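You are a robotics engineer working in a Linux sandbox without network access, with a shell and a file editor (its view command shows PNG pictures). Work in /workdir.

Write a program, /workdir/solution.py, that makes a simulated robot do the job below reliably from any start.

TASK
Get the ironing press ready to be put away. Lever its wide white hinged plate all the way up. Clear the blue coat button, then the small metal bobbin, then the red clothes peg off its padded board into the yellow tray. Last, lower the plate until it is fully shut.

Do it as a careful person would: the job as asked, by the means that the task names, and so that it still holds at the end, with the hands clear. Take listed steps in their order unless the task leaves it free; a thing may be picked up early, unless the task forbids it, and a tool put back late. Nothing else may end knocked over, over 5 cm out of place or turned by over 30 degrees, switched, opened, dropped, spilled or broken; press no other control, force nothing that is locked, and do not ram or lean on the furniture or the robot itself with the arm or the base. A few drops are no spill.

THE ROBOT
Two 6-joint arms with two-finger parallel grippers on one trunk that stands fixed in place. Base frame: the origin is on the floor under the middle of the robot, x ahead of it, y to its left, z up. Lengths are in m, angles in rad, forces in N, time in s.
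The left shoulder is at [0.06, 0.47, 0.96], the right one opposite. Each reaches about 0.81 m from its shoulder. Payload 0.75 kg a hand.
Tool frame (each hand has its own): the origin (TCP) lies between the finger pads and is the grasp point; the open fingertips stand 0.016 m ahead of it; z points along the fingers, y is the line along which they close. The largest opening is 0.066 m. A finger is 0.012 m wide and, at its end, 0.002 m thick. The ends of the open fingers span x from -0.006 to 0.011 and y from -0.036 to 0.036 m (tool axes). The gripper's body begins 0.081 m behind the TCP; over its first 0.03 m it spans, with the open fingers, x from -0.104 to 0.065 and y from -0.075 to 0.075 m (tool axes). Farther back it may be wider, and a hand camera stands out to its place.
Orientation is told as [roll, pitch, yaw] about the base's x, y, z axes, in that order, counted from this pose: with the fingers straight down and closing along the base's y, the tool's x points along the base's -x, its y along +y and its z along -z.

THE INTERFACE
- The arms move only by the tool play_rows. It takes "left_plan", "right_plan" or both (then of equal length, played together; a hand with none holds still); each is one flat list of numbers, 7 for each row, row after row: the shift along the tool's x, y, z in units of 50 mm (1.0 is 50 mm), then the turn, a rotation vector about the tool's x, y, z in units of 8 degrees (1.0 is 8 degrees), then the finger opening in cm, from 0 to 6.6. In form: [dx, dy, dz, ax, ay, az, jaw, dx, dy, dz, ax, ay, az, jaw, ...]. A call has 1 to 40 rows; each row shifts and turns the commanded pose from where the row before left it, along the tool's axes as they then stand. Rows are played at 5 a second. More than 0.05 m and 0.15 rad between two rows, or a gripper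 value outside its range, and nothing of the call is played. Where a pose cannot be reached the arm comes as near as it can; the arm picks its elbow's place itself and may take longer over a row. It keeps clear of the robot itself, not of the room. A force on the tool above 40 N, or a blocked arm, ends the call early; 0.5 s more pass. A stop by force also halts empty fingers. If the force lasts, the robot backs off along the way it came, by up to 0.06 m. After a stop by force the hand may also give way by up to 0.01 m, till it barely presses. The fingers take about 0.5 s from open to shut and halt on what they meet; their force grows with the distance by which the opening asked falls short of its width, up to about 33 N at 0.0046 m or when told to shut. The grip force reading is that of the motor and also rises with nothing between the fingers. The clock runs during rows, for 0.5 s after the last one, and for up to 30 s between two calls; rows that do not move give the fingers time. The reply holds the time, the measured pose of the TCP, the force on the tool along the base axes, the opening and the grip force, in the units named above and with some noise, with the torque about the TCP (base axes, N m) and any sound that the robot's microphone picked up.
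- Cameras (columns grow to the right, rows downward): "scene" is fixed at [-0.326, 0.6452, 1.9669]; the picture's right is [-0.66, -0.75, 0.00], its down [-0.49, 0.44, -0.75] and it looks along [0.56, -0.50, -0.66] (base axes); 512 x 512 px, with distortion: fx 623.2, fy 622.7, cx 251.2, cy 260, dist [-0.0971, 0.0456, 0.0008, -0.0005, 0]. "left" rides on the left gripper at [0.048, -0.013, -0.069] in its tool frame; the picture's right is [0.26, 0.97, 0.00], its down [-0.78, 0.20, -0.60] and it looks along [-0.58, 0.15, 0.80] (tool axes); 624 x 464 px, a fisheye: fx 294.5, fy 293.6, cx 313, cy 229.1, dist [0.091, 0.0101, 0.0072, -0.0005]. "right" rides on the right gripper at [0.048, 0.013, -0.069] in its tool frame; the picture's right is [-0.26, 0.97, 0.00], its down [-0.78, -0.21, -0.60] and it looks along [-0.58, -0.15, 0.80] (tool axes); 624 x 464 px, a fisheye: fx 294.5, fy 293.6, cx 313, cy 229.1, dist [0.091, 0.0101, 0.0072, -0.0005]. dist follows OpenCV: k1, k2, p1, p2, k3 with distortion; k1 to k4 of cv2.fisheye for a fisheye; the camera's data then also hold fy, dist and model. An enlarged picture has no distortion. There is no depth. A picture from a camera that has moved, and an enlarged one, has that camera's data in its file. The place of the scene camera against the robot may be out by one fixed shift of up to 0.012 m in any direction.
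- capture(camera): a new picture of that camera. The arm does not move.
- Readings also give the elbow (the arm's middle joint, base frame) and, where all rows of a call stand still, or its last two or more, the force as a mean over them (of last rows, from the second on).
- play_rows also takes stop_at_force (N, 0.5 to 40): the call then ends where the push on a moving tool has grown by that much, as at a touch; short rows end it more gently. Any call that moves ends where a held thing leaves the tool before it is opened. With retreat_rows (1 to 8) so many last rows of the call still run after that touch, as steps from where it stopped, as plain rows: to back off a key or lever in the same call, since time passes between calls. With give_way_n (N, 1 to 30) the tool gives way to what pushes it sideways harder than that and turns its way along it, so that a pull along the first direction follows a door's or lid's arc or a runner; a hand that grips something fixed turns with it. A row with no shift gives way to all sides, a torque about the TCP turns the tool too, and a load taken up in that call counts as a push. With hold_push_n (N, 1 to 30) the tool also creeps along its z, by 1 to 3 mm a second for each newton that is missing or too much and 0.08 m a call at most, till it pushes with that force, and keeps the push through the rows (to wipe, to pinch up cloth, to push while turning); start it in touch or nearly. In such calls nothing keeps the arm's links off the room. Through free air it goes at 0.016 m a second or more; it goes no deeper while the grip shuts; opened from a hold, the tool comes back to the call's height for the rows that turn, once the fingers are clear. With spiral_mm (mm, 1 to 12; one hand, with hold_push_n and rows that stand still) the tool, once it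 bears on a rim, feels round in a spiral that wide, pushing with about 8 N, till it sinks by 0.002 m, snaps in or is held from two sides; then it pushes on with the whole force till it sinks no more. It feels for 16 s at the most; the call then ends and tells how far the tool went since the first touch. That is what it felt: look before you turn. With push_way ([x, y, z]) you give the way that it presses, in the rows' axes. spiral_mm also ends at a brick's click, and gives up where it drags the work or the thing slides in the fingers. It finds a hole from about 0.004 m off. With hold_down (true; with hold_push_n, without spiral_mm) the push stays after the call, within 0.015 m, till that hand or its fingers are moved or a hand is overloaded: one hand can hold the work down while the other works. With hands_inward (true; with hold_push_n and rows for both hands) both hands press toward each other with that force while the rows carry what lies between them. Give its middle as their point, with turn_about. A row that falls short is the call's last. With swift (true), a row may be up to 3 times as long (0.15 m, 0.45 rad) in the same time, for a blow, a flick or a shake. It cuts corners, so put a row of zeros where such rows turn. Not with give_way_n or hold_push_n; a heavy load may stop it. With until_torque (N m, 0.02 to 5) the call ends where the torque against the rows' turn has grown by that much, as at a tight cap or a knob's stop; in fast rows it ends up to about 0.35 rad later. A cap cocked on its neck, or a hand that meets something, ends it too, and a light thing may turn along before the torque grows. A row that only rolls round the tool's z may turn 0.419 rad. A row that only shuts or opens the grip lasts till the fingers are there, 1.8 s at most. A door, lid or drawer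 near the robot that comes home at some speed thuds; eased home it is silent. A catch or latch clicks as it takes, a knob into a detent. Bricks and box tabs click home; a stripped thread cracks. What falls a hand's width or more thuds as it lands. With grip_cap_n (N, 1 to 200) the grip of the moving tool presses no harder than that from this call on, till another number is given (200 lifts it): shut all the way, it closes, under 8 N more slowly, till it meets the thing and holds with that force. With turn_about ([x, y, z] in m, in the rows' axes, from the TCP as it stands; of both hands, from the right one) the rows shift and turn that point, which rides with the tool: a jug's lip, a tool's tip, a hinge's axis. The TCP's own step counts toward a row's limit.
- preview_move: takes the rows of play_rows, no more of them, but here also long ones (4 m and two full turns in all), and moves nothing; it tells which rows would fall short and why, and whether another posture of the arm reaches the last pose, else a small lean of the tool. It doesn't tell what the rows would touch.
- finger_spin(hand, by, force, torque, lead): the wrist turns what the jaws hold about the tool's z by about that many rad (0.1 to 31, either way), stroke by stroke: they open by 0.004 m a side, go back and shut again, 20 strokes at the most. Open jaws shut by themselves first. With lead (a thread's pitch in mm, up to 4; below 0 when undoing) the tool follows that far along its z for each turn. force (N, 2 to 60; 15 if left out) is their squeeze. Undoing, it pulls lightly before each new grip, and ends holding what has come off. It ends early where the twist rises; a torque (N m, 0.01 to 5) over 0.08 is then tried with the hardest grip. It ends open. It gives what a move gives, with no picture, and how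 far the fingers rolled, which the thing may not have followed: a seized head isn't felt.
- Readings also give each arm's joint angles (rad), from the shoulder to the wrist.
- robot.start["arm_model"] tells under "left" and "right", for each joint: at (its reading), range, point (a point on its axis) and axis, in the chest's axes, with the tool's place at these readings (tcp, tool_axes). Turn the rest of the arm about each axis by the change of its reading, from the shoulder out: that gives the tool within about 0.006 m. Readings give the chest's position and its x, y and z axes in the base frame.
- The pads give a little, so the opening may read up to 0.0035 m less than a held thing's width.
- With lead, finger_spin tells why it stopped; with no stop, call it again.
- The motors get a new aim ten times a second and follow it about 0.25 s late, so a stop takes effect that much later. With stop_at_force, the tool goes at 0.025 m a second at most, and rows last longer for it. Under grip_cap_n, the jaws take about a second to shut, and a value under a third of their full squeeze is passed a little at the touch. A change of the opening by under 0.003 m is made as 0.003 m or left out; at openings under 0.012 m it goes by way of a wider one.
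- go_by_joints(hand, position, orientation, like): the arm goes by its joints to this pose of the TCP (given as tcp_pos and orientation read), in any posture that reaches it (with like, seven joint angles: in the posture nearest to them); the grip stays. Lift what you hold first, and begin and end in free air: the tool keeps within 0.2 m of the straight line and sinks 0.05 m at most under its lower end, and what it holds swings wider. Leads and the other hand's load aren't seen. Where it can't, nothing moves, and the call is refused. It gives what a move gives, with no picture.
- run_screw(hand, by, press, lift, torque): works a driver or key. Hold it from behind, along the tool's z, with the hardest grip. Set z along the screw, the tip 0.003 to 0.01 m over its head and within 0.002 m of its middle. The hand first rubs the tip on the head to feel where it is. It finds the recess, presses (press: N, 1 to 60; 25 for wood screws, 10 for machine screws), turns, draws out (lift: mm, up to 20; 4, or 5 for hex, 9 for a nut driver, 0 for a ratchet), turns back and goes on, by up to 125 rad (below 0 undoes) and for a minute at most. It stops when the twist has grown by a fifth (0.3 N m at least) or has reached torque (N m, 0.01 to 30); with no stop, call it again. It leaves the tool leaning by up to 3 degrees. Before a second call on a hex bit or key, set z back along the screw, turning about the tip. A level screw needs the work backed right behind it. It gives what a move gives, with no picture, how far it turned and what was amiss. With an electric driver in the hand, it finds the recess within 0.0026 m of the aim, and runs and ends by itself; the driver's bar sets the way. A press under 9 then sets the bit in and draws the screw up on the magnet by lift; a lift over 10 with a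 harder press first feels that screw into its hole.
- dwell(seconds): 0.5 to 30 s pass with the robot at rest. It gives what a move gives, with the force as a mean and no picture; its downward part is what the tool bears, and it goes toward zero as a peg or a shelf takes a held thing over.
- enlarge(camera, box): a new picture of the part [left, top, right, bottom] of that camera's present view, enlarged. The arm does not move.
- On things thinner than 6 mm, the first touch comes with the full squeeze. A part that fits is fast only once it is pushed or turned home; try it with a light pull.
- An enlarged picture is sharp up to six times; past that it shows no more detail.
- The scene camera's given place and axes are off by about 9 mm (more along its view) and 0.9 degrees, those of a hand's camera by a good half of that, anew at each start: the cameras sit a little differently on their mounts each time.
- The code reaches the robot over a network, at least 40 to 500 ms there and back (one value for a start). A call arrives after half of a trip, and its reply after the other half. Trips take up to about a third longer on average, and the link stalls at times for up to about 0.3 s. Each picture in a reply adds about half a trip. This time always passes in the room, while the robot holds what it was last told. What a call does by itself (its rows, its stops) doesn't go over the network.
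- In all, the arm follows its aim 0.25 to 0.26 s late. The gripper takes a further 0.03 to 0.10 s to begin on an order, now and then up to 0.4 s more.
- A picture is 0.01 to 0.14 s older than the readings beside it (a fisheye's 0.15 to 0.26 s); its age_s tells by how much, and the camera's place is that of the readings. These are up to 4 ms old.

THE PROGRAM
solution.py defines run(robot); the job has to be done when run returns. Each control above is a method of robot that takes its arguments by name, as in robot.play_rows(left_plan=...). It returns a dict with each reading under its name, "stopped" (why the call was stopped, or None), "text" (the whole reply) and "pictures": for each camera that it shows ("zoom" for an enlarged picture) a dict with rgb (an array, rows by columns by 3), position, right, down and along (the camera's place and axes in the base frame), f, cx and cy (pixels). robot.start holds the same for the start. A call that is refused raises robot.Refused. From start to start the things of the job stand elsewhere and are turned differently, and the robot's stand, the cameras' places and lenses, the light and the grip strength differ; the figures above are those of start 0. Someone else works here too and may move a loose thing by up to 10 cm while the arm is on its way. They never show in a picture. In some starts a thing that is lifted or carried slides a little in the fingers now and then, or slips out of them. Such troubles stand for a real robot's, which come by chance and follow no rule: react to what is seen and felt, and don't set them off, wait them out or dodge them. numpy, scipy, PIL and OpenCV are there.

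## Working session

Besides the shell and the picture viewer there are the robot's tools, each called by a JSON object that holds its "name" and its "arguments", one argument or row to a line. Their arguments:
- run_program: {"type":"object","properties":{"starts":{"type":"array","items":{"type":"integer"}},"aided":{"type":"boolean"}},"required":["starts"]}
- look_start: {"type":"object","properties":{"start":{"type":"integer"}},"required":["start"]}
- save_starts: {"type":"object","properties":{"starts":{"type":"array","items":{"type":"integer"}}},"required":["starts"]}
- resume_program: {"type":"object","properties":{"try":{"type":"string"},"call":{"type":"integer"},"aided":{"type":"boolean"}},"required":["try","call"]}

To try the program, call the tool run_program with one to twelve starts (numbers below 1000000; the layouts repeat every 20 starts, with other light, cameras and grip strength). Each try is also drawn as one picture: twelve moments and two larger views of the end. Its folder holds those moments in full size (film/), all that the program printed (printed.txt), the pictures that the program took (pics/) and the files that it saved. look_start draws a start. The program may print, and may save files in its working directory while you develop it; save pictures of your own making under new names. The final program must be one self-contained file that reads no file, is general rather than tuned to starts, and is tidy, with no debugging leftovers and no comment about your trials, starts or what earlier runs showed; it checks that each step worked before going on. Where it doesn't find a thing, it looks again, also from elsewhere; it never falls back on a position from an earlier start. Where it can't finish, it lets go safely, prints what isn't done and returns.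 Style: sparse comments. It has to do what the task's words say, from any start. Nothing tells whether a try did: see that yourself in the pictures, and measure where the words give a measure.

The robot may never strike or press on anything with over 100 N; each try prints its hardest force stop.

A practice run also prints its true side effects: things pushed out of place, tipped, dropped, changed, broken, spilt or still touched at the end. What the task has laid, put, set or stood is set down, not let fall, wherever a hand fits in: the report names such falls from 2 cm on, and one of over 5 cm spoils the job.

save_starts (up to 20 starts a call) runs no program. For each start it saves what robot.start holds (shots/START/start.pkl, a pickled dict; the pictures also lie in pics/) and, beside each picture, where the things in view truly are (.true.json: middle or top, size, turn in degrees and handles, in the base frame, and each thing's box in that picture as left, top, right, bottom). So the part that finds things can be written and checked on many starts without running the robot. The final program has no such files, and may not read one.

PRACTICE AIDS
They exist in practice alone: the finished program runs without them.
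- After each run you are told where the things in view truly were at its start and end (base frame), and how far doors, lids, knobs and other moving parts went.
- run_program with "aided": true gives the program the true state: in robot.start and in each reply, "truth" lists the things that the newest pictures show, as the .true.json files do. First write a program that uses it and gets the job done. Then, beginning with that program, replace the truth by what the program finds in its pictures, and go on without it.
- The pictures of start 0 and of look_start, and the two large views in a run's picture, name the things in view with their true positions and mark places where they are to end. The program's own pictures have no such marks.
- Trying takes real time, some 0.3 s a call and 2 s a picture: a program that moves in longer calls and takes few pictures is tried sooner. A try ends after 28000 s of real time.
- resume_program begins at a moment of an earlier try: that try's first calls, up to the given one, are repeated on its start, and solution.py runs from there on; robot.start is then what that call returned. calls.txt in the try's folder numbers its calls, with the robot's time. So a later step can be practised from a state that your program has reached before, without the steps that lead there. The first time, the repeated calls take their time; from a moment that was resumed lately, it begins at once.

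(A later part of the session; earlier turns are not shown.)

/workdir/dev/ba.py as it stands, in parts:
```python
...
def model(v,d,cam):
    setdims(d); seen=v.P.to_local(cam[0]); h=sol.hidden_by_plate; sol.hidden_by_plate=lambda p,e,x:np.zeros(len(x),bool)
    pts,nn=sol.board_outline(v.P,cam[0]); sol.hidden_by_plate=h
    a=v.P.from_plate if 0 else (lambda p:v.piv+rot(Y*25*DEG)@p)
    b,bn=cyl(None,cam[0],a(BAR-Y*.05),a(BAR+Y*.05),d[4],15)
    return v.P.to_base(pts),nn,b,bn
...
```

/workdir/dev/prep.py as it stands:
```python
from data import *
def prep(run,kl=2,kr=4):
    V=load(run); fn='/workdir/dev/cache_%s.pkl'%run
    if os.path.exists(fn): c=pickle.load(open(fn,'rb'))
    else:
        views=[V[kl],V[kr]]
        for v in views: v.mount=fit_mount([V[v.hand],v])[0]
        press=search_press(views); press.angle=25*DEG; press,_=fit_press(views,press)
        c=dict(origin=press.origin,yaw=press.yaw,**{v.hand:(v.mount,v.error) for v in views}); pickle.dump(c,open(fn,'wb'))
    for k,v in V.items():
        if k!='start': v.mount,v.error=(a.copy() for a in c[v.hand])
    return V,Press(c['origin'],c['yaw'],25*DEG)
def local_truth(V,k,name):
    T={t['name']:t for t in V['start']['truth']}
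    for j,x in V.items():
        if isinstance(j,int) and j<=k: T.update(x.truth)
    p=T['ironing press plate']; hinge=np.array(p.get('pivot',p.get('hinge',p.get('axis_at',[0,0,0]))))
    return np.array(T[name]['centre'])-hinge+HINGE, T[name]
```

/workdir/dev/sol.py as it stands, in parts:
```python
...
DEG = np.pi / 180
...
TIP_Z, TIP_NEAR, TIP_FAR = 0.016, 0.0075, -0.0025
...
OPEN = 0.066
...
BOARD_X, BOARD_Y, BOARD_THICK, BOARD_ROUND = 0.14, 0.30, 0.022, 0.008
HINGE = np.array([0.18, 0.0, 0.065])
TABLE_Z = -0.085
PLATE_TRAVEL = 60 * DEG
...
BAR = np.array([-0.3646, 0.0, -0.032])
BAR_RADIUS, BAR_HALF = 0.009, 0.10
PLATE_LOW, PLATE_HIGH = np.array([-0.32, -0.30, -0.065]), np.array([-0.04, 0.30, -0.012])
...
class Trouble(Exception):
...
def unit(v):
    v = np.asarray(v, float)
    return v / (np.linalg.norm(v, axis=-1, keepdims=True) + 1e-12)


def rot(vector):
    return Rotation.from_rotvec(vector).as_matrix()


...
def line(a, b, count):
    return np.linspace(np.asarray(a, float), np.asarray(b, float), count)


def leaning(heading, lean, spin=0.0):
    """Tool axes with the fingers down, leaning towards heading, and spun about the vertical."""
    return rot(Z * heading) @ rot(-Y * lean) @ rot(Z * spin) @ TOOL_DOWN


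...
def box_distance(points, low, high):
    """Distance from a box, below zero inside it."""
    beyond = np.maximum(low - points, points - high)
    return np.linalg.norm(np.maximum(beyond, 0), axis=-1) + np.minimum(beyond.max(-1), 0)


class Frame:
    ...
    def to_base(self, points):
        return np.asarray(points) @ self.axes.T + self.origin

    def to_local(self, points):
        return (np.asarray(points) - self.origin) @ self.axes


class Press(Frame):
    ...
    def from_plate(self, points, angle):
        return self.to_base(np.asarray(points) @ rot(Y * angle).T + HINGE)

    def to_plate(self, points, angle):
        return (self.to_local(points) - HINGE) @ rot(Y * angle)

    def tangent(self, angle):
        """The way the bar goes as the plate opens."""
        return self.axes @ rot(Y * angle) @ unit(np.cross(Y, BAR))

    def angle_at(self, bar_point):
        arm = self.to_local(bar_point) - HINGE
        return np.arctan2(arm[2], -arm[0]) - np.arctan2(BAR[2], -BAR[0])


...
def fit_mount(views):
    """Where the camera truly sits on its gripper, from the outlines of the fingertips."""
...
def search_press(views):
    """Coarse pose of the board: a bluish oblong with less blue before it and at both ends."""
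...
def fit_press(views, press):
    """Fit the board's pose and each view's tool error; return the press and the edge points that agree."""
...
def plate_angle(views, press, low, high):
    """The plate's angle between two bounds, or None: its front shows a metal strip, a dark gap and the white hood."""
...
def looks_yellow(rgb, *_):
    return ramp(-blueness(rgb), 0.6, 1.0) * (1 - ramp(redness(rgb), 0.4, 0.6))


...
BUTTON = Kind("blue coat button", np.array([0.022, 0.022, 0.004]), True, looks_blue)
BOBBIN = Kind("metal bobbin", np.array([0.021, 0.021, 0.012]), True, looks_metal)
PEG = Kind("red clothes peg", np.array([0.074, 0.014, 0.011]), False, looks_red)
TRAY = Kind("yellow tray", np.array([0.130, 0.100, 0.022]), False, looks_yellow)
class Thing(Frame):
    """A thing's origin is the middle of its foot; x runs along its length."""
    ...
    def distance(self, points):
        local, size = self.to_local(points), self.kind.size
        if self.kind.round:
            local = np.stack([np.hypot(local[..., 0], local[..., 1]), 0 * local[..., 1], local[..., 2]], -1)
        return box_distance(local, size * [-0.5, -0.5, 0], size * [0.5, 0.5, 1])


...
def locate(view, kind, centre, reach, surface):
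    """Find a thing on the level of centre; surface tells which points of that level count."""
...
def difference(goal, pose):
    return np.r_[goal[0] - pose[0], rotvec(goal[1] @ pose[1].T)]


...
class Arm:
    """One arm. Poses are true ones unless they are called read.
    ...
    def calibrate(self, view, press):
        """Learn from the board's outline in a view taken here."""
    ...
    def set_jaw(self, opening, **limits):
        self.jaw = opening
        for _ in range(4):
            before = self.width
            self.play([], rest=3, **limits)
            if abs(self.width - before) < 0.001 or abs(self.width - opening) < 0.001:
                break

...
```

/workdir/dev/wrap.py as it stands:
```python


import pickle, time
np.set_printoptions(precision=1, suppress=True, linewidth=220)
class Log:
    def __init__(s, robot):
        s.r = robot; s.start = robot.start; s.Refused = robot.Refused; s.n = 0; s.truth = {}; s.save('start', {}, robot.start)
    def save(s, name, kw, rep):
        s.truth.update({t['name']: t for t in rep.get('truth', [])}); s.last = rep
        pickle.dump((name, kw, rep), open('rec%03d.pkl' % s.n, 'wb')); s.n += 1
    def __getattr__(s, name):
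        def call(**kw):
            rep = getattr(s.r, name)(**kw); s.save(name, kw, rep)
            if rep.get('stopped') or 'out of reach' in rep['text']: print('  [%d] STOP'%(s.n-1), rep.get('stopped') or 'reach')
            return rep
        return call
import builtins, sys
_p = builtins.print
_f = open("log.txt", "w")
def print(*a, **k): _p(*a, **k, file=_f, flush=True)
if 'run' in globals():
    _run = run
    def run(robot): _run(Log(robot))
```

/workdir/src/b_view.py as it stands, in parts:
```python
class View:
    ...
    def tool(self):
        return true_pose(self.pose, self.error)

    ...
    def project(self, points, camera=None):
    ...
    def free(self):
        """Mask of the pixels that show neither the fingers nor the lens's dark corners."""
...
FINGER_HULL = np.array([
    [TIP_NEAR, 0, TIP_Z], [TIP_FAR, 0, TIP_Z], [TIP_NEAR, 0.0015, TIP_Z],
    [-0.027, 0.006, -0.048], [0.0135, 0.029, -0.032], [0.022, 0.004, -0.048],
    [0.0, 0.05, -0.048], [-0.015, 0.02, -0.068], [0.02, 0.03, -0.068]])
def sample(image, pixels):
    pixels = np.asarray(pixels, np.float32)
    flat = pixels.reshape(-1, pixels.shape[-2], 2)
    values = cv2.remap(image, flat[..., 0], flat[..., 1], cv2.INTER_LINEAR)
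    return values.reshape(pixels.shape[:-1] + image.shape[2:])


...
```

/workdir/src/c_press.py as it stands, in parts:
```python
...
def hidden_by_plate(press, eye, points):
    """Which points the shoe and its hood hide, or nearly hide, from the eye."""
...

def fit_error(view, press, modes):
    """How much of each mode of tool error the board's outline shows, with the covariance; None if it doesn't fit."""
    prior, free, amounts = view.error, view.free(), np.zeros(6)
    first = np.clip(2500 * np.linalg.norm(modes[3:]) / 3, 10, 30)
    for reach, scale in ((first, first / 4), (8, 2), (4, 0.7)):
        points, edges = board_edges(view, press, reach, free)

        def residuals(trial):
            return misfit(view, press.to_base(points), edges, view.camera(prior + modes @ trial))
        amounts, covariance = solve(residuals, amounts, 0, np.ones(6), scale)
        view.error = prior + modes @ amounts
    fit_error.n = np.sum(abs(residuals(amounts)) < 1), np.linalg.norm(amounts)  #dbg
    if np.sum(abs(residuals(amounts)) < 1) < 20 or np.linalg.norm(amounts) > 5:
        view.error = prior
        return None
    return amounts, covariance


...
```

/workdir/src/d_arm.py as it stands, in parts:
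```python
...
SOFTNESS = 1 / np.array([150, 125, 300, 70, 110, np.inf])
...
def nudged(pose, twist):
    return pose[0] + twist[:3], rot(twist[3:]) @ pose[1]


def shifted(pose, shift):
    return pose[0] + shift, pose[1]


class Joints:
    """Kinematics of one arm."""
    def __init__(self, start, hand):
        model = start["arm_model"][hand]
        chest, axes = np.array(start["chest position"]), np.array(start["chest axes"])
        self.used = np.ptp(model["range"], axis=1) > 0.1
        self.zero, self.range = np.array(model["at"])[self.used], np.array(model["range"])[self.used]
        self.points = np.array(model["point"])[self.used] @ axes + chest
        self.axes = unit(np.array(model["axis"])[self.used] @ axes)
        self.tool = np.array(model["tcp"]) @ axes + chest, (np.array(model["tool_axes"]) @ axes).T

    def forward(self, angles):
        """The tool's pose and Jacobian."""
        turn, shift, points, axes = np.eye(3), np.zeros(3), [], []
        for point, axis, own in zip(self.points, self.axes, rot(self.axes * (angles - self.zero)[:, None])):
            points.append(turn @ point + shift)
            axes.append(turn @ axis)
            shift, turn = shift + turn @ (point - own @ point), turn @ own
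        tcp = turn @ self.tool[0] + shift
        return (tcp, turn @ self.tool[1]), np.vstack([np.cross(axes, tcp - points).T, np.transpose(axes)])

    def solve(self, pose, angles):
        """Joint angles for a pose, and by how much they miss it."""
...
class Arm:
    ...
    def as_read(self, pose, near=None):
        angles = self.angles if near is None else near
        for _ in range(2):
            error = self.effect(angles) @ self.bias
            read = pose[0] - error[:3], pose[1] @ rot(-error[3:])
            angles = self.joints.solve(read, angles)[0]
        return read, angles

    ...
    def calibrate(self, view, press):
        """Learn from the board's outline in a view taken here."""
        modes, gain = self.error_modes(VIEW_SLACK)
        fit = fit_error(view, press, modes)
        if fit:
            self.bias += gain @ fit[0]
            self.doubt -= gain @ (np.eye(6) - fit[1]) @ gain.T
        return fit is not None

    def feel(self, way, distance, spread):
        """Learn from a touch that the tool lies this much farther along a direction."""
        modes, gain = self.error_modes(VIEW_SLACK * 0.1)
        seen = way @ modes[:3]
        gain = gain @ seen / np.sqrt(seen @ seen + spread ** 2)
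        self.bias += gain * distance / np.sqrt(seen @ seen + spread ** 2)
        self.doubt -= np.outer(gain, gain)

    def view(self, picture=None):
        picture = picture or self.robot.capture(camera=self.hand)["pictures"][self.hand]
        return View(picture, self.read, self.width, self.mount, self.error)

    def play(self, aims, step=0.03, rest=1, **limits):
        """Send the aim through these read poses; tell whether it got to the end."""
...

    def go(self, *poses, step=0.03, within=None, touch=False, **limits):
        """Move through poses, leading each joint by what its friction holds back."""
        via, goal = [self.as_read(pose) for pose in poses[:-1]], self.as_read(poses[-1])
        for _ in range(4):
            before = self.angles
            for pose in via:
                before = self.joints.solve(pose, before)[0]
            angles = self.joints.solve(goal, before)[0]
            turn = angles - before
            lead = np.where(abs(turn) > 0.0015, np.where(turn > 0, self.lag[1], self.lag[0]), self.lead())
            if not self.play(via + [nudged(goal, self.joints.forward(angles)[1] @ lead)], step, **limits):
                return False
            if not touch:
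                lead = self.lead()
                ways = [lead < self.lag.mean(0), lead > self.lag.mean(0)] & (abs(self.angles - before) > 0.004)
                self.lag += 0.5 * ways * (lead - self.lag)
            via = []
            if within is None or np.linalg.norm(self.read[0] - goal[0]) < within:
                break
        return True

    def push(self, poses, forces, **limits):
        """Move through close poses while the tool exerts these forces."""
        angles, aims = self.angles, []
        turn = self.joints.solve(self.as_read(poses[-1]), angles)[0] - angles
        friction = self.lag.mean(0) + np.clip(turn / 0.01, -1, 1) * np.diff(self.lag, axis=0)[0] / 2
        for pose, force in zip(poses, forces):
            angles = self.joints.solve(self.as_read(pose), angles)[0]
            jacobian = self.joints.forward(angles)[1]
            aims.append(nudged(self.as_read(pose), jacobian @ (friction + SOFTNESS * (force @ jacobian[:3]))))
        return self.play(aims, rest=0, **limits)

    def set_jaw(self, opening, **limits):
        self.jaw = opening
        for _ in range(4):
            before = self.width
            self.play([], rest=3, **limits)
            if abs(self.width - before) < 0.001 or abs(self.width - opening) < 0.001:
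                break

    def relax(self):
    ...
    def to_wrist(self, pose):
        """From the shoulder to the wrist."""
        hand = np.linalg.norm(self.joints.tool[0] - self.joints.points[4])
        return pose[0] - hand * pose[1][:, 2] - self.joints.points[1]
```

```bash
cd /workdir
python3 - <<'E'
p='src/c_press.py'; s=open(p).read()
s=s.replace('''def fit_error(view, press, modes):''','''def fit_error(view, press, prior, modes):''')
s=s.replace('''    prior, free, amounts = view.error, view.free(), np.zeros(6)
    first = np.clip(2500 * np.linalg.norm(modes[3:]) / 3, 10, 30)
''','''    free, amounts = view.free(), np.linalg.solve(modes, view.error - prior)
    first = np.clip(800 * np.linalg.norm(modes[3:]), 10, 30)
''')
open(p,'w').write(s)
p='src/d_arm.py'; s=open(p).read()
s=s.replace("fit = fit_error(view, press, modes)","fit = fit_error(view, press, self.error, modes)")
a=s.index("    def go("); b=s.index("    def set_jaw")
s=s[:a]+'''    def go(self, *poses, step=0.03, within=None, touch=False, **limits):
        """Move through poses, leading each joint by what its friction holds back."""
        via, before = [], self.angles
        for pose in poses[:-1]:
            read, before = self.as_read(pose, before)
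            via.append(read)
        goal, angles = self.as_read(poses[-1], before)
        for _ in range(4):
            turn = angles - before
            lead = np.where(abs(turn) > 0.0015, np.where(turn > 0, self.lag[1], self.lag[0]), self.lead())
            if not self.play(via + [nudged(goal, self.joints.forward(angles)[1] @ lead)], step, **limits):
                return False
            if not touch:
                lead = self.lead()
                ways = [lead < self.lag.mean(0), lead > self.lag.mean(0)] & (abs(self.angles - before) > 0.004)
                self.lag += 0.5 * ways * (lead - self.lag)
            via, before = [], self.angles
            if within is None or np.linalg.norm(self.read[0] - goal[0]) < within:
                break
        return True

    def push(self, poses, forces, **limits):
        """Move through close poses while the tool exerts these forces."""
        turn = self.as_read(poses[-1])[1] - self.angles
        friction = self.lag.mean(0) + np.clip(turn / 0.01, -1, 1) * np.diff(self.lag, axis=0)[0] / 2
        angles, aims = self.angles, []
        for pose, force in zip(poses, forces):
            read, angles = self.as_read(pose, angles)
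            jacobian = self.joints.forward(angles)[1]
            aims.append(nudged(read, jacobian @ (friction + SOFTNESS * (force @ jacobian[:3]))))
        return self.play(aims, rest=0, **limits)

    def lowest_tip(self):
        tcp, axes = self.pose
        tips = [[x, y * self.width / 2, TIP_Z] for x in (TIP_NEAR, TIP_FAR) for y in (-1, 1)]
        return (tcp + tips @ axes.T)[:, 2].min()

    def touch_down(self, pose, level):
        """Lower the fingertips onto a surface that they should meet at this pose; tell whether they did."""
        if not self.go(shifted(pose, 0.007 * Z), step=0.015, within=0.002):
            return False
        for depth in (0.009, 0.015, 0.021):
            if not self.go(shifted(pose, -depth * Z), step=0.006, touch=True):
                return False
            print('      touch', depth, (self.pose[0] - pose[0]) * 1000, 'tip %.1f' % (1000 * (self.lowest_tip() - level)), self.force)  #dbg
            if self.pose[0][2] - pose[0][2] + depth > 0.005:
                gap = level - self.lowest_tip()
                if gap > -0.009:
                    self.feel(Z, gap, 0.0005)
                return gap > -0.009
        return False

'''+s[b:]
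s=s.replace('''    def forward(self, angles):
        """The tool's pose and Jacobian."""''','''    def chain(self, angles):
        """The tool's pose, and a point on each joint's axis with its direction."""''')
s=s.replace('''        tcp = turn @ self.tool[0] + shift
        return (tcp, turn @ self.tool[1]), np.vstack([np.cross(axes, tcp - points).T, np.transpose(axes)])
''','''        return (turn @ self.tool[0] + shift, turn @ self.tool[1]), np.array(points), np.array(axes)

    def forward(self, angles):
        """The tool's pose and Jacobian."""
        pose, points, axes = self.chain(angles)
        return pose, np.vstack([np.cross(axes, pose[0] - points).T, axes.T])
''')
open(p,'w').write(s)
E
cat > src/e_scene.py <<'E'
BOARD, IN_TRAY, TABLE = "on the board", "in the tray", "on the table"
LEVELS = {BOARD: 0.0, IN_TRAY: TABLE_Z + 0.002, TABLE: TABLE_Z}
TRAY_WALL = 0.003

Stance = namedtuple("Stance", "point heading lean")


def block(low, high, step):
    """Points that fill a box."""
    grid = np.meshgrid(*[np.linspace(a, b, int((b - a) / step) + 2) for a, b in zip(low, high)])
    return np.stack(grid, -1).reshape(-1, 3)


HAND_BODY = np.vstack([block([-0.06, -0.075, -0.13], [0.06, 0.075, -0.081], 0.025),
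                       block([-0.112, -0.03, -0.14], [-0.06, 0.03, -0.092], 0.025),
                       block([0.03, -0.035, -0.10], [0.07, 0.035, -0.058], 0.025),
                       block([-0.045, -0.045, -0.25], [0.045, 0.045, -0.14], 0.04)])


def finger_points(opening):
    finger = np.vstack([line(FINGER_HULL[a], FINGER_HULL[b], 14) for a, b in ((0, 5), (1, 3), (2, 4), (1, 6))])
    return np.vstack([(finger + Y * opening / 2) * [1, side, 1] for side in (-1, 1)])


def bite(lean):
    """In the tool frame: the point of a surface whose thing the leaning fingertips pinch best."""
    ahead = 0.005 * max(1 - lean / (45 * DEG), 0)
    return np.array([TIP_NEAR - ahead * np.cos(lean), 0, TIP_Z + ahead * np.sin(lean)])


def standing(stance):
    axes = leaning(stance.heading, stance.lean)
    return stance.point - axes @ bite(stance.lean), axes


class Scene:
    """What is known of the press, the tray and the loose things."""

    def __init__(self, press):
        self.press, self.tray, self.things = press, None, {}

    def level(self, place):
        return self.press.origin[2] + LEVELS[place]

    def place_of(self, thing):
        return min(LEVELS, key=lambda place: abs(self.level(place) - thing.origin[2]))

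    def surface(self, place, margin=0.0):
        def shows(points, eye):
            local = self.press.to_local(points)
            if place == BOARD:
                inside = (abs(local[..., :2]) < [BOARD_X - 0.004 + margin, BOARD_Y - 0.004 + margin]).all(-1)
                return inside & ~hidden_by_plate(self.press, eye, points)
            beyond = (abs(self.tray.to_local(points)[..., :2]) - TRAY.size[:2] / 2).max(-1) if self.tray else 1.0
            if place == IN_TRAY:
                return beyond < margin
            return (local[..., 0] < -BOARD_X + margin) & (beyond > 0.005)
        return shows

    def search(self, view, kind, place):
        if place == IN_TRAY:
            centre, reach = self.tray.origin, 0.09
        else:
            centre, reach = self.press.to_base([0 if place == BOARD else -0.25, 0.05, 0]), 0.35
        return locate(view, kind, np.r_[centre[:2], self.level(place)], reach, self.surface(place))

    def search_near(self, view, thing, reach):
        return locate(view, thing.kind, thing.origin, reach, self.surface(self.place_of(thing), 0.008))

    def search_tray(self, view):
        """Update the tray's pose if the view shows all of it."""
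        centre = self.press.to_base([-0.25, 0.1, TABLE_Z])
        tray = locate(view, TRAY, centre, 0.35, lambda points, eye: True)
        tray = tray and locate(view, TRAY, tray.origin, 0.03, lambda points, eye: True)
        if tray is None:
            return False
        rim = tray.to_base(block(TRAY.size * [-0.5, -0.5, 1], TRAY.size * [0.5, 0.5, 1], 0.01))
        seen = np.mean(sample(view.free(), view.project(rim)) > 0.99)
        print('      tray', self.press.to_local(tray.origin) * 1000, '%.1f deg score %.2f seen %.2f' % (tray.yaw / DEG, tray.score, seen))  #dbg
        if seen < 0.8:
            return False
        self.tray = tray
        return True

    def room(self, points, floor=None, skip=None):
        """How far these points stay from everything but one surface and one thing."""
        local, plate = self.press.to_local(points), self.press.to_plate(points, self.press.angle)
        gaps = [box_distance(plate, PLATE_LOW, PLATE_HIGH),
                box_distance(plate, BAR - [0.01, BAR_HALF + 0.01, 0.01], BAR + [0.05, BAR_HALF + 0.01, 0.01]),
                box_distance(local, [BOARD_X, -BOARD_Y, TABLE_Z], HINGE + [0.05, BOARD_Y, 0.03])]
        if floor != BOARD:
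            gaps.append(box_distance(local, [-BOARD_X, -BOARD_Y, TABLE_Z], [BOARD_X, BOARD_Y, 0]))
        if floor is None:
            gaps.append(local[..., 2] - TABLE_Z)
        in_tray = self.tray.to_local(points)
        from_wall = abs((abs(in_tray[..., :2]) - TRAY.size[:2] / 2).max(-1) + TRAY_WALL / 2) - TRAY_WALL / 2
        gaps.append(np.maximum(from_wall, in_tray[..., 2] - TRAY.size[2]))
        gaps += [thing.distance(points) for name, thing in self.things.items() if name != skip]
        return np.min(gaps)

    def best_stance(self, arm, kind, place, opening, choices, load=np.zeros((0, 3))):
        """Of (stance, cost) choices, the one that suits the arm and leaves the most room; None if none will do."""
        fingers, ranked = np.vstack([finger_points(opening), load]), []
        for stance, cost in choices:
            tcp, axes = standing(stance)
            body = self.room(tcp + HAND_BODY @ axes.T, None, kind.name)
            tips = self.room(tcp + fingers @ axes.T, place, kind.name)
            if body > 0.004 and tips > -0.004:
                ranked.append((cost + 150 * max(0.025 - body, 0) + 500 * max(0.008 - tips, 0), stance))
        best = (np.inf, None)
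        for cost, stance in sorted(ranked, key=lambda choice: choice[0]):
            if cost >= best[0]:
                break
            cost += self.strain(arm, standing(stance))
            if cost < best[0]:
                best = cost, stance
        self.cost = best[0]  #dbg
        return best[1]

    def strain(self, arm, pose):
        """The cost of the arm's posture: high near a joint's end, a straight elbow or wrist, or the plate."""
        if np.linalg.norm(arm.to_wrist(pose)) > arm.joints.reach:
            return np.inf
        angles, miss = arm.joints.solve(pose, arm.joints.zero + [np.arctan2(*arm.to_wrist(pose)[1::-1]), 0.7, 0, 0, -0.9, 0])
        spare = np.min(abs(angles[:, None] - arm.joints.range))
        forearm = self.room(line(*arm.joints.chain(angles)[1][[2, 4]], 6))
        elbow, wrist = angles[2], angles[4]
        if miss > 0.0005 or spare < 0.06 or elbow < 0.4 or wrist < 0.15 or forearm < 0.055:
            return np.inf
        return 10 * (max(0.9 - elbow, 0) + max(0.45 - wrist, 0) + max(0.2 - spare, 0)) + 0.5 * abs(angles[3])


E
python3 - <<'E'
p='/workdir/src/d_arm.py'; s=open(p).read()
s=s.replace('''(np.array(model["tool_axes"]) @ axes).T
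''','''(np.array(model["tool_axes"]) @ axes).T
        self.reach = np.linalg.norm(self.points[[2, 4]] - self.points[[1, 2]], axis=1).sum()
''')
open(p,'w').write(s)
E
cd dev; python3 - <<'E'
from prep import *
V,press=prep('008_start1')
K=Joints(V['start'],'left'); np.set_printoptions(precision=3)
print(K.zero,K.range,K.points,K.axes,K.tool[0],K.reach,sep='\n')
for k in (32,34,39,49,56,61): print(k,np.array(V[k].rep['left_joint angles'])[K.used], V[k].pose[0])
print([ (t['name'],t.get('centre'),t.get('size')) for t in V['start']['truth']])
E
```

```text
[ 0.003 -0.337  1.586 -0.001  1.9    0.001]
[[-3.054  3.054]
 [-1.815  1.222]
 [ 0.035  3.107]
 [-3.054  3.054]
 [-1.833  2.199]
 [-3.054  3.054]]
[[0.06  0.47  0.912]
 [0.06  0.47  0.96 ]
 [0.017 0.47  1.263]
 [0.207 0.47  1.326]
 [0.302 0.47  1.357]
 [0.301 0.47  1.253]]
[[ 0.     0.    -1.   ]
 [ 0.003  1.     0.   ]
 [ 0.003  1.     0.   ]
 [-0.949  0.003 -0.316]
 [ 0.002  1.     0.001]
 [ 0.007 -0.001  1.   ]]
[0.3   0.47  1.158]
0.6058124295338874
32 [ 1.114 -0.314  1.52  -0.25   1.475  0.461] [0.25  0.195 1.198]
34 [ 0.967  0.042  1.492 -0.063  1.358  0.394] [0.309 0.131 1.075]
39 [ 0.904  0.511  1.325 -0.059  0.709  0.182] [0.437 0.003 0.949]
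49 [ 0.829  0.384  1.454 -0.033  0.876  0.175] [0.428 0.075 0.955]
56 [ 0.607  0.351  1.463  0.241  1.216 -1.004] [0.424 0.163 0.956]
61 [ 0.998  0.082  1.703 -0.049  1.203  0.428] [0.289 0.133 0.993]
[('ironing press plate', [0.54, -0.04, 0.998], None), ('coat button', [0.47, -0.02, 0.887], [0.022, 0.022, 0.004]), ('battery tray', [0.326, 0.094, 0.811], [0.13, 0.1, 0.022]), ('empty bobbin', [0.46, 0.06, 0.891], [0.021, 0.021, 0.012]), ('clothes peg', [0.445, 0.15, 0.89], [0.074, 0.014, 0.011]), ('sewing machine stitch dial', [0.498, 0.53, 1.0], None), ('red thread spool', [0.59, 0.53, 1.106], [0.028, 0.028, 0.052]), ('sewing machine handwheel', [0.57, 0.468, 1.02], None), ('sewing machine run switch', [0.497, 0.53, 0.905], None), ('bobbin winder spindle', [0.58, 0.65, 1.083], None), ('sewing machine winder switch', [0.57, 0.71, 1.093], None), ('sewing machine', [0.545, 0.71, 0.97], [0.46, 0.23, 0.34])]
```

```bash
cd /workdir
sed -i 's/arm.joints.zero + \[np.arctan2(\*arm.to_wrist(pose)\[1::-1\]), 0.7, 0, 0, -0.9, 0\]/np.array([-np.arctan2(*arm.to_wrist(pose)[1::-1]), 0.4, 1.5, 0, 1.0, 0])/' src/e_scene.py
cat > src/f_job.py <<'E'
GRIP_ASIDE, GRIP_DEPTH = -0.065, 0.004
BAR_WIDTH_AT_TCP, FINGER_TAPER = 0.0155, 0.21
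ELBOW_STEP, SLACK = 0.0025, np.array([0.02, 0.015, 0.02, 0.12, 0.12, 0.12])
SWINGS = np.linspace(-0.2, 1.2, 15)


def stand_back(arm, height=1.2):
    y, lean = (0.2, 30) if arm.side > 0 else (-0.25, 35)
    arm.jaw = OPEN
    arm.go((np.array([0.25, y, height]), leaning(-arm.side * 35 * DEG, lean * DEG)))


class Lever:
    """Moves the plate by its bar with one arm, while the other arm's camera watches."""

    def __init__(self, arm, watcher, press):
        self.arm, self.watcher, self.press = arm, watcher, press
        self.push, self.swing, self.pad_give = 12.0, 0.0, 0.0

    def look(self, expected):
        view, self.press.angle = self.watcher.view(), expected
        if expected > 30 * DEG:
            self.watcher.calibrate(view, self.press)
        angle = plate_angle([view], self.press, expected - 9 * DEG, expected + 9 * DEG)
        print('   look: expected %.1f seen %s true %s score %.2f' % (expected / DEG, angle and round(angle / DEG, 1), self.arm.robot.truth.get('ironing press plate', {}).get('now'), plate_angle.score.max()))  #dbg
        self.press.angle = expected if angle is None else angle
        return angle is not None

    def handle_pose(self, angle, swing, depth=GRIP_DEPTH):
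        """The tool on the bar. As swing grows, the wrist comes round towards the shoulder."""
        turn = rot(Y * (42 - 47 * swing) * DEG) @ rot(Z * (37 * swing - 10) * DEG)
        axes = self.press.axes @ turn @ np.array([-Y, -Z, X]).T
        return self.press.from_plate(BAR + GRIP_ASIDE * Y, angle) + depth * axes[:, 2], axes

    def stretch(self, angle, swing):
        return np.linalg.norm(self.arm.to_wrist(self.handle_pose(angle, swing)))

    def swing_for(self, angle, stretch):
        return np.interp(-stretch, [-self.stretch(angle, swing) for swing in SWINGS], SWINGS)

    def bar_depth(self):
        """The fingers taper, so their opening tells how deep the bar lies between them."""
        return (BAR_WIDTH_AT_TCP - self.arm.width - self.pad_give) / FINGER_TAPER

    def held_bar(self):
        tcp, axes = self.arm.pose
        return tcp - np.clip(self.bar_depth(), -0.01, 0.025) * axes[:, 2]

    def report(self, tag):  #dbg
        print(tag, 'held %.1f true %s' % (self.press.angle_at(self.held_bar()) / DEG, self.arm.robot.truth.get('ironing press plate', {}).get('now')), 'F', np.round(self.arm.force).astype(int), 'w', self.arm.width, '%.2f' % self.arm.angles[2])  #dbg

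    def take_handle(self, stretch):
        """Grip the bar; tell whether that worked."""
        arm, angle = self.arm, self.press.angle
        self.swing, self.pad_give = self.swing_for(angle, stretch), 0.0
        axes = self.handle_pose(angle, self.swing)[1]
        clear = -0.009 * (axes[:, 1] @ self.press.axes @ rot(Y * angle) @ X) * axes[:, 1]
        arm.jaw, depth = 0.056, 0.0
        arm.go(shifted(self.handle_pose(angle, self.swing, -0.075), clear))
        e = arm.error; v = arm.view(); k = arm.bias.copy(), arm.doubt.copy(); ok = arm.calibrate(v, self.press); print('   pre-grasp calibration', ok, fit_error.n, (arm.error - e) * [1e3, 1e3, 1e3, 57, 57, 57]); arm.bias, arm.doubt = k  #dbg
        for _ in range(5):
            if not arm.go(shifted(self.handle_pose(angle, self.swing, depth), clear), step=0.015, within=0.005):
                return False
            arm.set_jaw(0.0, grip_cap_n=15)
            self.report('grip %.2f' % self.swing)  #dbg
            if 0.008 < arm.width < 0.02 and abs(self.bar_depth() - GRIP_DEPTH) < 0.007:
                break
            depth += 0.012 if arm.width < 0.008 else -0.012 if arm.width > 0.02 else GRIP_DEPTH - self.bar_depth()
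            arm.set_jaw(0.045)
        else:
            return False
        light = arm.width
        arm.set_jaw(0.0, grip_cap_n=26)
        self.pad_give = light - arm.width
        self.look(angle)
        print('   shift', (self.press.from_plate(BAR, self.press.angle) - self.held_bar()) * 1000, 'give', self.pad_give)  #dbg
        for way in self.press.axes.T[[0, 2]]:
            arm.feel(way, way @ (self.press.from_plate(BAR, self.press.angle) - self.held_bar()), 0.001)
        return True

    def lift(self):
        """Lift with the elbow bending all the way, so that its friction takes from the force reading.

        Tell whether the plate has met its stop.
        """
        arm, angle, swing = self.arm, self.press.angle, self.swing
        push, aside, stalled = 0.0, 0.0, False
        for _ in range(30):
            goal = angle + np.clip(PLATE_TRAVEL + 1 * DEG - angle, 1.5 * DEG, 3 * DEG) if push else angle
            stretch = self.stretch(angle, swing) - ELBOW_STEP
            further = self.swing_for(goal, stretch)
            if further > 1.0 and angle < PLATE_TRAVEL - 4 * DEG:
                break
            offset = np.clip(difference(arm.pose, self.handle_pose(angle, swing)), -SLACK, SLACK)
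            rows = line([angle, swing, push], [goal, min(further, 1.1), push or self.push], 6)[1:]
            q = arm.angles  #dbg
            done = arm.push([nudged(self.handle_pose(a, s), offset) for a, s, _ in rows],
                            [p * self.press.tangent(a) + aside * self.press.axes[:, 1] for a, _, p in rows])
            before, angle = angle, self.press.angle_at(self.held_bar())
            print('goal %.1f push %.1f aside %.1f sw %.2f' % (goal / DEG, rows[-1, 2], aside, further), np.round((arm.angles - q) * 1000).astype(int)[:3], np.round(offset * 1000).astype(int), end=' '); self.report('')  #dbg
            stalled = push > self.push and angle - before < 0.4 * (goal - before) and angle > PLATE_TRAVEL - 3 * DEG
            if not done or stalled or arm.width < 0.006 or angle > PLATE_TRAVEL + 5 * DEG:
                break
            if angle - before > 2 * DEG:
                self.push = push
            push = min(rows[-1, 2] + 1.5 * (goal - angle) / DEG, 32.0)
            swing = min(self.swing_for(angle, stretch), 1.1)
            aside = np.clip(aside + 0.4 * (arm.force @ self.press.axes[:, 1] - 20), 0, 8)
        arm.push([arm.pose], [3 * self.press.tangent(angle)])
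        self.report('relaxed')  #dbg
        self.press.angle = min(angle, PLATE_TRAVEL)
        return stalled

    def leave_handle(self, way):
        """Let go with the finger that could move the plate back the farther from the bar."""
        arm = self.arm
        arm.set_jaw(max(arm.jaw, 0.024))
        tcp, axes = arm.pose
        arm.jaw = 0.05
        beside = tcp - way * 0.011 * axes[:, 1] - 0.01 * axes[:, 2]
        arm.go((beside, axes), step=0.005)
        arm.go((beside - 0.065 * axes[:, 2], axes), step=0.015)
        self.report('left')  #dbg
        stand_back(arm)

    def open(self):
        for _ in range(6):
            gripped = self.take_handle(min(0.546, self.stretch(PLATE_TRAVEL, 1.0) + 0.06))
            stalled = gripped and self.lift()
            self.leave_handle(1 if gripped else 0)
            if self.look(self.press.angle) and stalled and self.press.angle > PLATE_TRAVEL - 2.5 * DEG:
                self.press.angle = PLATE_TRAVEL
                return
        raise Trouble("the plate would not go all the way up")

    def lower(self):
        """Lower the plate and press it onto the board; tell whether it came to rest there."""
        arm, start = self.arm, self.press.angle
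        for parts in np.linspace(0, 1, 64)[1:].reshape(3, -1) if start > 10 * DEG else [np.linspace(0, 1, 12)[1:]]:
            poses = [self.handle_pose(start + part * (2 * DEG - start), self.swing + part * (0.25 - self.swing)) for part in parts]
            done = arm.play([arm.as_read(pose)[0] for pose in poses])
            self.report('down')  #dbg
            if not done:
                break
        angle, stalled = self.press.angle_at(self.held_bar()), False
        for push in np.arange(4.0, 31.0, 4.0) if done else []:
            offset = np.clip(difference(arm.pose, self.handle_pose(angle, 0.25)), -SLACK, SLACK)
            angles = np.linspace(angle, angle - 1.5 * DEG, 5)[1:]
            done = arm.push([nudged(self.handle_pose(a, 0.25), offset) for a in angles],
                            [-push * self.press.tangent(a) for a in angles])
            before, angle = angle, self.press.angle_at(self.held_bar())
            self.report('press %d' % push)  #dbg
            stalled = push >= max(self.push, 12.0) and before - angle < 0.5 * DEG
            if stalled or not done:
                break
        arm.push([arm.pose], [-3 * self.press.tangent(angle)])
        self.report('relaxed')  #dbg
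        self.press.angle = max(angle, 0.0)
        return stalled

    def shut(self):
        for _ in range(3):
            gripped = self.take_handle(max(0.51, self.stretch(self.press.angle, SWINGS[-1]) + 0.005))
            stalled = gripped and self.lower()
            felt = self.press.angle
            self.leave_handle(-1 if gripped else 0)
            seen = self.look(felt)
            if stalled and (felt + (self.press.angle if seen else felt)) / 2 < 3 * DEG:
                return
        raise Trouble("the plate would not shut fully")


E
cat > src/g_clear.py <<'E'
CARRY_HEIGHT = 0.028
LEANS = np.arange(0, 51, 5) * DEG
# Hand, place in the press's frame, heading and lean.
VIEWPOINTS = (("left", (-0.26, 0.22, 0.16), -35, 10), ("left", (-0.20, 0.10, 0.14), -20, 15),
              ("left", (-0.22, 0.28, 0.14), -55, 10), ("left", (-0.34, 0.28, 0.16), -45, 0),
              ("right", (-0.24, -0.15, 0.16), 35, 10))


class Clearer:
    """Moves loose things from the open press into the tray."""

    def __init__(self, arms, scene):
        self.arms, self.scene, self.press = arms, scene, scene.press
        self.stowed = set()

    def make_way(self, arm):
        for other in self.arms.values():
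            if other is not arm and other.side * other.pose[0][1] < 0.3:
                other.go((np.array([0.28, other.side * 0.4, 1.16]), leaning(-other.side * 20 * DEG, 10 * DEG)))

    def views(self):
        """Pictures of the board and the tray, each from another place."""
        for hand, place, heading, lean in VIEWPOINTS:
            arm = self.arms[hand]
            self.make_way(arm)
            arm.jaw = OPEN
            arm.go((self.press.to_base(place), leaning(self.press.yaw + heading * DEG, lean * DEG)))
            view = arm.view()
            e = arm.error  #dbg
            arm.calibrate(view, self.press)
            print('   view', place, fit_error.n, (arm.error - e) * [1e3, 1e3, 1e3, 57, 57, 57])  #dbg
            self.scene.search_tray(view)
            if self.scene.tray:
                yield view
        if not self.scene.tray:
            raise Trouble("the tray was not found")

    def find(self, kind):
        """Look where the thing should be, then elsewhere; note on the way where the others lie."""
        scene, doubtful = self.scene, None
        for view in self.views():
            for other in (BUTTON, BOBBIN, PEG):
                thing = scene.search(view, other, IN_TRAY if other.name in self.stowed else BOARD)
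                thing = thing and scene.search_near(view, thing, 0.01)
                self.tell(other, thing)  #dbg
                if thing:
                    scene.things[other.name] = thing
                elif other is kind:
                    scene.things.pop(kind.name, None)
            if kind.name in scene.things:
                return scene.things[kind.name]
            for thing in filter(None, (scene.search(view, kind, place) for place in LEVELS)):
                self.tell(kind, thing)  #dbg
                if thing.score > 0.55 or (doubtful and np.linalg.norm(doubtful.origin - thing.origin) < 0.015):
                    scene.things[kind.name] = thing
                    return thing
                doubtful = thing
        return None

    def tell(self, kind, thing):  #dbg
        truth = self.arms['left'].robot.truth; name = {BUTTON.name: 'coat button', BOBBIN.name: 'empty bobbin', PEG.name: 'clothes peg'}[kind.name]  #dbg
        true = (np.array(truth[name]['centre']) - truth['ironing press plate']['pivot'] + HINGE) * 1000 if name in truth else None  #dbg
        print('     ', kind.name, thing and self.press.to_local(thing.origin) * 1000, thing and '%.2f %s yaw %.0f' % (thing.score, self.scene.place_of(thing), thing.yaw / DEG), 'true', true)  #dbg

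    def pick_stance(self, arm, thing):
        ahead = np.arctan2(*(thing.origin - arm.joints.points[1])[1::-1])
        headings = ahead + np.arange(-90, 91, 15) * DEG if thing.kind.round else thing.yaw + np.array([0, np.pi])
        choices = [(Stance(thing.origin, heading, lean), abs(lean - 12 * DEG) * 2 + 1 - np.cos(heading - ahead))
                   for heading in headings for lean in LEANS]
        return self.scene.best_stance(arm, thing.kind, self.scene.place_of(thing), thing.kind.size[1] + 0.02, choices)

    def set_down_stance(self, arm, kind, held, place):
        """Round things go to an end of the tray, which leaves room for the long one."""
        if place == IN_TRAY:
            spots = block([-0.036, -0.02, 0], [0.036, 0.02, 0], 0.021)[::2]
            costs = 15 * (0.036 - spots @ self.scene.tray.axes.T @ -Y) if kind.round else 10 * abs(spots[:, 1])
            spots = self.scene.tray.to_base(spots)
        else:
            spots = self.press.to_base(block([-0.10, -0.04, 0], [-0.06, 0.12, 0], 0.045)[::2])
            costs = np.zeros(len(spots))
        spots[:, 2] = self.scene.level(place)
        ahead = np.arctan2(*(spots.mean(0) - arm.joints.points[1])[1::-1])
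        choices = [(Stance(spot, ahead + turn, lean), cost + 80 * kind.size[0] * abs(lean - held.lean) + 1 - np.cos(turn))
                   for spot, cost in zip(spots, costs) for turn in np.arange(-60, 61, 20) * DEG for lean in LEANS
                   if abs(lean - held.lean) < 26 * DEG]
        load = block(kind.size * [-0.5, -0.5, 0], kind.size * [0.5, 0.5, 1], 0.012) @ leaning(0, held.lean) + bite(held.lean)
        return self.scene.best_stance(arm, kind, place, kind.size[1] + 0.01, choices, load)

    def carried(self, stance, rise=0.0):
        """The pose over a stance that clears all that lies on the board."""
        return shifted(standing(stance), Z * (self.scene.level(BOARD) + CARRY_HEIGHT + rise - stance.point[2]))

    def before_plate(self, pose):
        """The pose drawn back to the board's front edge, where the hand can turn freely."""
        return shifted(pose, -self.press.axes[:, 0] * max(self.press.to_local(pose[0])[0] + BOARD_X - 0.02, 0))

    def withdraw(self, arm):
        tcp, axes = arm.pose
        above = np.r_[tcp[:2], self.scene.level(BOARD) + CARRY_HEIGHT + TIP_Z], axes
        if tcp[2] < above[0][2] - 0.005:
            arm.go(above, step=0.02)
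        arm.go(shifted(self.before_plate(arm.pose), 0.02 * Z))

    def holds(self, arm, kind):
        return -0.005 < arm.width - kind.size[1] < 0.003

    def pick(self, arm, thing, stance):
        """Come down around the thing, centre on it and pinch it; return the stance, or None if that failed."""
        kind, scene, level = thing.kind, self.scene, thing.origin[2]
        self.make_way(arm)
        arm.jaw = kind.size[1] + 0.022
        hover = shifted(standing(stance), CARRY_HEIGHT * Z)
        if not arm.go(self.before_plate(self.carried(stance, 0.03)), self.carried(stance), hover):
            return None
        view = arm.view()
        e = arm.error  #dbg
        arm.calibrate(view, self.press)
        print('   hover', fit_error.n, (arm.error - e) * [1e3, 1e3, 1e3, 57, 57, 57], np.round(arm.angles, 2).tolist())  #dbg
        thing, miss = scene.search_near(view, thing, 0.025), np.zeros(3)
        self.tell(kind, thing)  #dbg
        for tries_left in (3, 2, 1, 0):
            if thing is None:
                return None
            turn = 0.0 if kind.round else (thing.yaw - stance.heading + np.pi / 2) % np.pi - np.pi / 2
            stance = Stance(thing.origin, stance.heading + turn * (abs(turn) > 4 * DEG), stance.lean)
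            if abs(turn) > 25 * DEG or not arm.touch_down(shifted(standing(stance), -miss), level):
                return None
            thing = scene.search_near(arm.view(), thing, 0.02)
            self.tell(kind, thing)  #dbg
            if thing:
                tcp, axes = arm.pose
                landed = (tcp + axes @ bite(stance.lean)) * [1, 1, 0] + level * Z
                along, across, _ = (thing.origin - landed) @ rot(Z * stance.heading)
                print('   landed: along %.1f across %.1f' % (along * 1000, across * 1000), 'miss', (landed - stance.point) * 1000)  #dbg
                if abs(along) < 0.1 * kind.size[0] * (1 if tries_left else 2) and abs(across) < 0.004:
                    break
                miss += 0.5 * (landed - stance.point)
        else:
            return None
        arm.set_jaw(0.0, grip_cap_n=18)
        print('   width', arm.width)  #dbg
        return stance if self.holds(arm, kind) else None

    def deliver(self, arm, kind, held):
        """Carry the held thing low and set it down: in the tray, or else where the other arm reaches it."""
        scene = self.scene
        if not (arm.go(self.carried(held), step=0.012) and self.holds(arm, kind)):
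            return False
        print('   lifted', arm.width)  #dbg
        scene.things.pop(kind.name, None)
        for _ in range(4):
            place, stance = IN_TRAY, self.set_down_stance(arm, kind, held, IN_TRAY)
            if stance is None:
                place, stance = BOARD, self.set_down_stance(arm, kind, held, BOARD)
            if stance is None:
                place, stance = scene.place_of(Thing(kind, held.point, 0.0)), held
            print('   set down', place, self.press.to_local(stance.point) * 1000, stance.heading / DEG, stance.lean / DEG, scene.cost)  #dbg
            hover, tray = self.carried(stance), scene.tray
            if not (arm.go(self.before_plate(arm.pose), self.before_plate(hover), hover, step=0.02) and self.holds(arm, kind)):
                return False
            if place == IN_TRAY:
                view = arm.view()
                arm.calibrate(view, self.press)
                if not scene.search_tray(view):
                    self.look_for_tray(arm)
                if np.linalg.norm(scene.tray.origin - tray.origin) > 0.006 or abs(np.sin(scene.tray.yaw - tray.yaw)) > 0.1:
                    continue
            landed = (arm.go(shifted(standing(stance), CARRY_HEIGHT * Z), step=0.02)
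                      and arm.touch_down(standing(stance), stance.point[2]))
            print('   down', landed, arm.width, np.round(arm.angles, 2).tolist())  #dbg
            if not self.holds(arm, kind):
                return False
            if landed and (place != IN_TRAY or self.over_tray(arm, stance)):
                arm.set_jaw(kind.size[1] + 0.008)
                arm.go(shifted(arm.pose, CARRY_HEIGHT * Z), step=0.012)
                return place == IN_TRAY
            arm.go(hover, step=0.02)
            self.look_for_tray(arm)
        raise Trouble("the %s could not be set down in the tray" % kind.name)

    def look_for_tray(self, arm):
        """Look for the tray with a full hand, which stays level."""
        tcp, axes = arm.pose
        for back, rise in ((0.04, 0.03), (0.10, 0.08)):
            heading = unit(-axes[:, 0] * [1, 1, 0])
            arm.go((tcp - back * heading + rise * Z, axes), step=0.02)
            view = arm.view()
            arm.calibrate(view, self.press)
            if self.scene.search_tray(view):
                return

    def over_tray(self, arm, stance):
        view = arm.view()
        ring = view.project([stance.point + 0.022 * rot(Z * a) @ X for a in np.arange(0, 2 * np.pi, 0.1)])
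        seen = sample(view.free(), ring) > 0.99
        print('   yellow %.2f of %d' % (np.mean(looks_yellow(sample(view.rgb, ring))[seen]), seen.sum()))  #dbg
        return np.mean(looks_yellow(sample(view.rgb, ring))[seen]) > 0.55

    def stow(self, kind):
        """Bring one thing into the tray, and see that it lies there."""
        for _ in range(8):
            thing = self.find(kind)
            if thing is None and kind.name not in self.stowed:
                raise Trouble("the %s was not found" % kind.name)
            if thing is None or self.scene.place_of(thing) == IN_TRAY:
                self.stowed.add(kind.name)
                return
            self.stowed.discard(kind.name)
            for arm in self.arms.values():
                stance = self.pick_stance(arm, thing)
                if stance:
                    break
            else:
                raise Trouble("the %s lies out of reach" % kind.name)
            print(kind.name, arm.hand, stance.heading / DEG, stance.lean / DEG, self.scene.cost)  #dbg
            held = self.pick(arm, thing, stance)
            if held and self.deliver(arm, kind, held):
                self.stowed.add(kind.name)
            elif arm.jaw == 0.0:
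                arm.set_jaw(kind.size[1] + 0.012)
            self.withdraw(arm)
        raise Trouble("the %s could not be moved" % kind.name)


E
cat > src/z_run.py <<'E'
def survey(robot, arms):
    """Find the press and how far it is open, and calibrate both arms on it."""
    views = []
    for arm in arms:
        first = arm.view(robot.start["pictures"][arm.hand])
        stand_back(arm)
        views.append(arm.view())
        arm.mount = views[-1].mount = fit_mount([first, views[-1]])[0]
    press = search_press(views)
    press.angle = 25 * DEG
    press, _ = fit_press(views, press)
    for arm, view in zip(arms, views):
        arm.calibrate(view, press)
    press.angle = plate_angle(views, press, -3 * DEG, 65 * DEG)
    print('press', press.origin * 1000, press.yaw / DEG, press.angle / DEG)  #dbg
    return press


def run(robot):
    left, right = Arm(robot, "left"), Arm(robot, "right")
    press = survey(robot, (left, right))
    lever, clearer = Lever(right, left, press), Clearer({"left": left, "right": right}, Scene(press))
    lever.open()
    for kind in (BUTTON, BOBBIN, PEG):
        clearer.stow(kind)
    stand_back(left)
    stand_back(right)
    lever.shut()
E
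cat > dev/build.sh <<'E'
#!/bin/bash
# usage: build.sh [dev]  -> solution.py
cd /workdir
cat src/*.py > dev/sol.py
if [ "$1" = "dev" ]; then cat dev/sol.py dev/wrap.py > solution.py; else grep -v '#dbg$' dev/sol.py | cat -s > /tmp/s.py; grep -v '#dbg$' dev/sol.py > solution.py; fi
E
cat > dev/t32.py <<'E'
from prep import *
class R: pass
V,press=prep('008_start1'); r=R(); r.start=V['start']; arms={h:Arm(r,h) for h in('left','right')}
for px,py,tx,ty in ((.71,.01,.32,.245),(.76,-.09,.39,.09),(.76,-.09,.32,.09),(.71,-.04,.326,.094),(.76,.01,.39,.24)):
    press=Press(np.array([px,py,.95])-HINGE,0,60*DEG); sc=Scene(press); sc.tray=Thing(TRAY,[tx,ty,.8],np.pi/2); c=Clearer(arms,sc)
    for k,o in ((BUTTON,(-.24,.02)),(BOBBIN,(-.25,.10)),(PEG,(-.265,.19))): sc.things[k.name]=Thing(k,[px+o[0],py+o[1],.885],np.pi/2)
    for k in (BUTTON,BOBBIN,PEG):
        t0=time.time(); out=''
        for h in arms:
            s=c.pick_stance(arms[h],sc.things[k.name])
            if s is None: out+=' %s none'%h; continue
            out+=' | %s pick %.0f %.0f c%.1f'%(h,s.heading/DEG,s.lean/DEG,sc.cost)
            d=c.set_down_stance(arms[h],k,s,IN_TRAY)
            out+=' no tray' if d is None else ' put %s %.0f %.0f c%.1f'%(sc.tray.to_local(d.point)[:2]*1000,d.heading/DEG,d.lean/DEG,sc.cost)
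            if h=='left': keep=d
        sc.things[k.name]=Thing(k,keep.point,keep.heading)
        print(px,py,tx,ty,k.name[-6:],out,'%.1fs'%(time.time()-t0))
E
cd dev; python3 t32.py
```

```text
0.71 0.01 0.32 0.245 button  | left pick -47 20 c0.3 put [-18.  -0.] -21 15 c0.6 | right pick 51 30 c0.6 put [-36.  20.] 70 45 c8.0 1.0s
0.71 0.01 0.32 0.245 bobbin  | left pick -42 15 c0.1 put [ 18. -20.] -1 15 c1.2 | right pick 55 40 c3.3 put [-36.  20.] 70 45 c7.5 0.9s
0.71 0.01 0.32 0.245 es peg  | left pick 270 0 c0.8 put [-0. 20.] -1 0 c4.2 right none 0.3s
0.76 -0.09 0.39 0.09 button  | left pick -50 45 c3.7 put [-18.  -0.] -29 20 c1.2 | right pick 41 20 c0.3 put [-18.  -0.] 39 20 c1.6 0.9s
0.76 -0.09 0.39 0.09 bobbin  | left pick -46 30 c0.6 put [ 18. -20.] -9 20 c1.6 | right pick 47 30 c0.6 put [18.  0.] 59 30 c3.6 1.0s
0.76 -0.09 0.39 0.09 es peg  | left pick 270 10 c0.9 put [36.  0.] 11 10 c4.2 right none 0.4s
0.76 -0.09 0.32 0.09 button  | left pick -50 45 c3.7 put [-36.  -0.] -56 20 c0.8 | right pick 41 20 c0.3 put [-18.  -0.] 65 20 c0.3 0.8s
0.76 -0.09 0.32 0.09 bobbin  | left pick -46 30 c0.6 put [0. 0.] -56 20 c0.8 | right pick 47 30 c0.6 put [0. 0.] 65 20 c0.8 1.0s
0.76 -0.09 0.32 0.09 es peg  | left pick 270 10 c0.9 put [-18.  20.] -96 10 c4.0 right none 0.4s
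0.71 -0.04 0.326 0.094 button  | left pick -50 25 c0.5 put [-18.  -0.] -35 20 c0.6 | right pick 48 20 c0.3 put [-18.  -0.] 45 20 c0.5 1.0s
0.71 -0.04 0.326 0.094 bobbin  | left pick -46 15 c0.1 put [18.  0.] -35 15 c1.2 | right pick 53 35 c0.8 put [18.  0.] 45 25 c1.9 0.9s
0.71 -0.04 0.326 0.094 es peg  | left pick 270 0 c0.8 put [-18.  20.] 5 0 c5.4 right none 0.3s
0.76 0.01 0.39 0.24 button  | left pick -44 25 c0.5 put [-18.  -0.] -15 20 c0.7 | right pick 47 35 c1.0 no tray 1.0s
0.76 0.01 0.39 0.24 bobbin  | left pick -39 15 c0.1 put [18. 20.] 5 15 c1.2 | right pick 52 45 c6.5 no tray 0.8s
0.76 0.01 0.39 0.24 es peg  | left pick 270 0 c0.9 put [36.  0.] 5 10 c5.5 right none 0.3s
```

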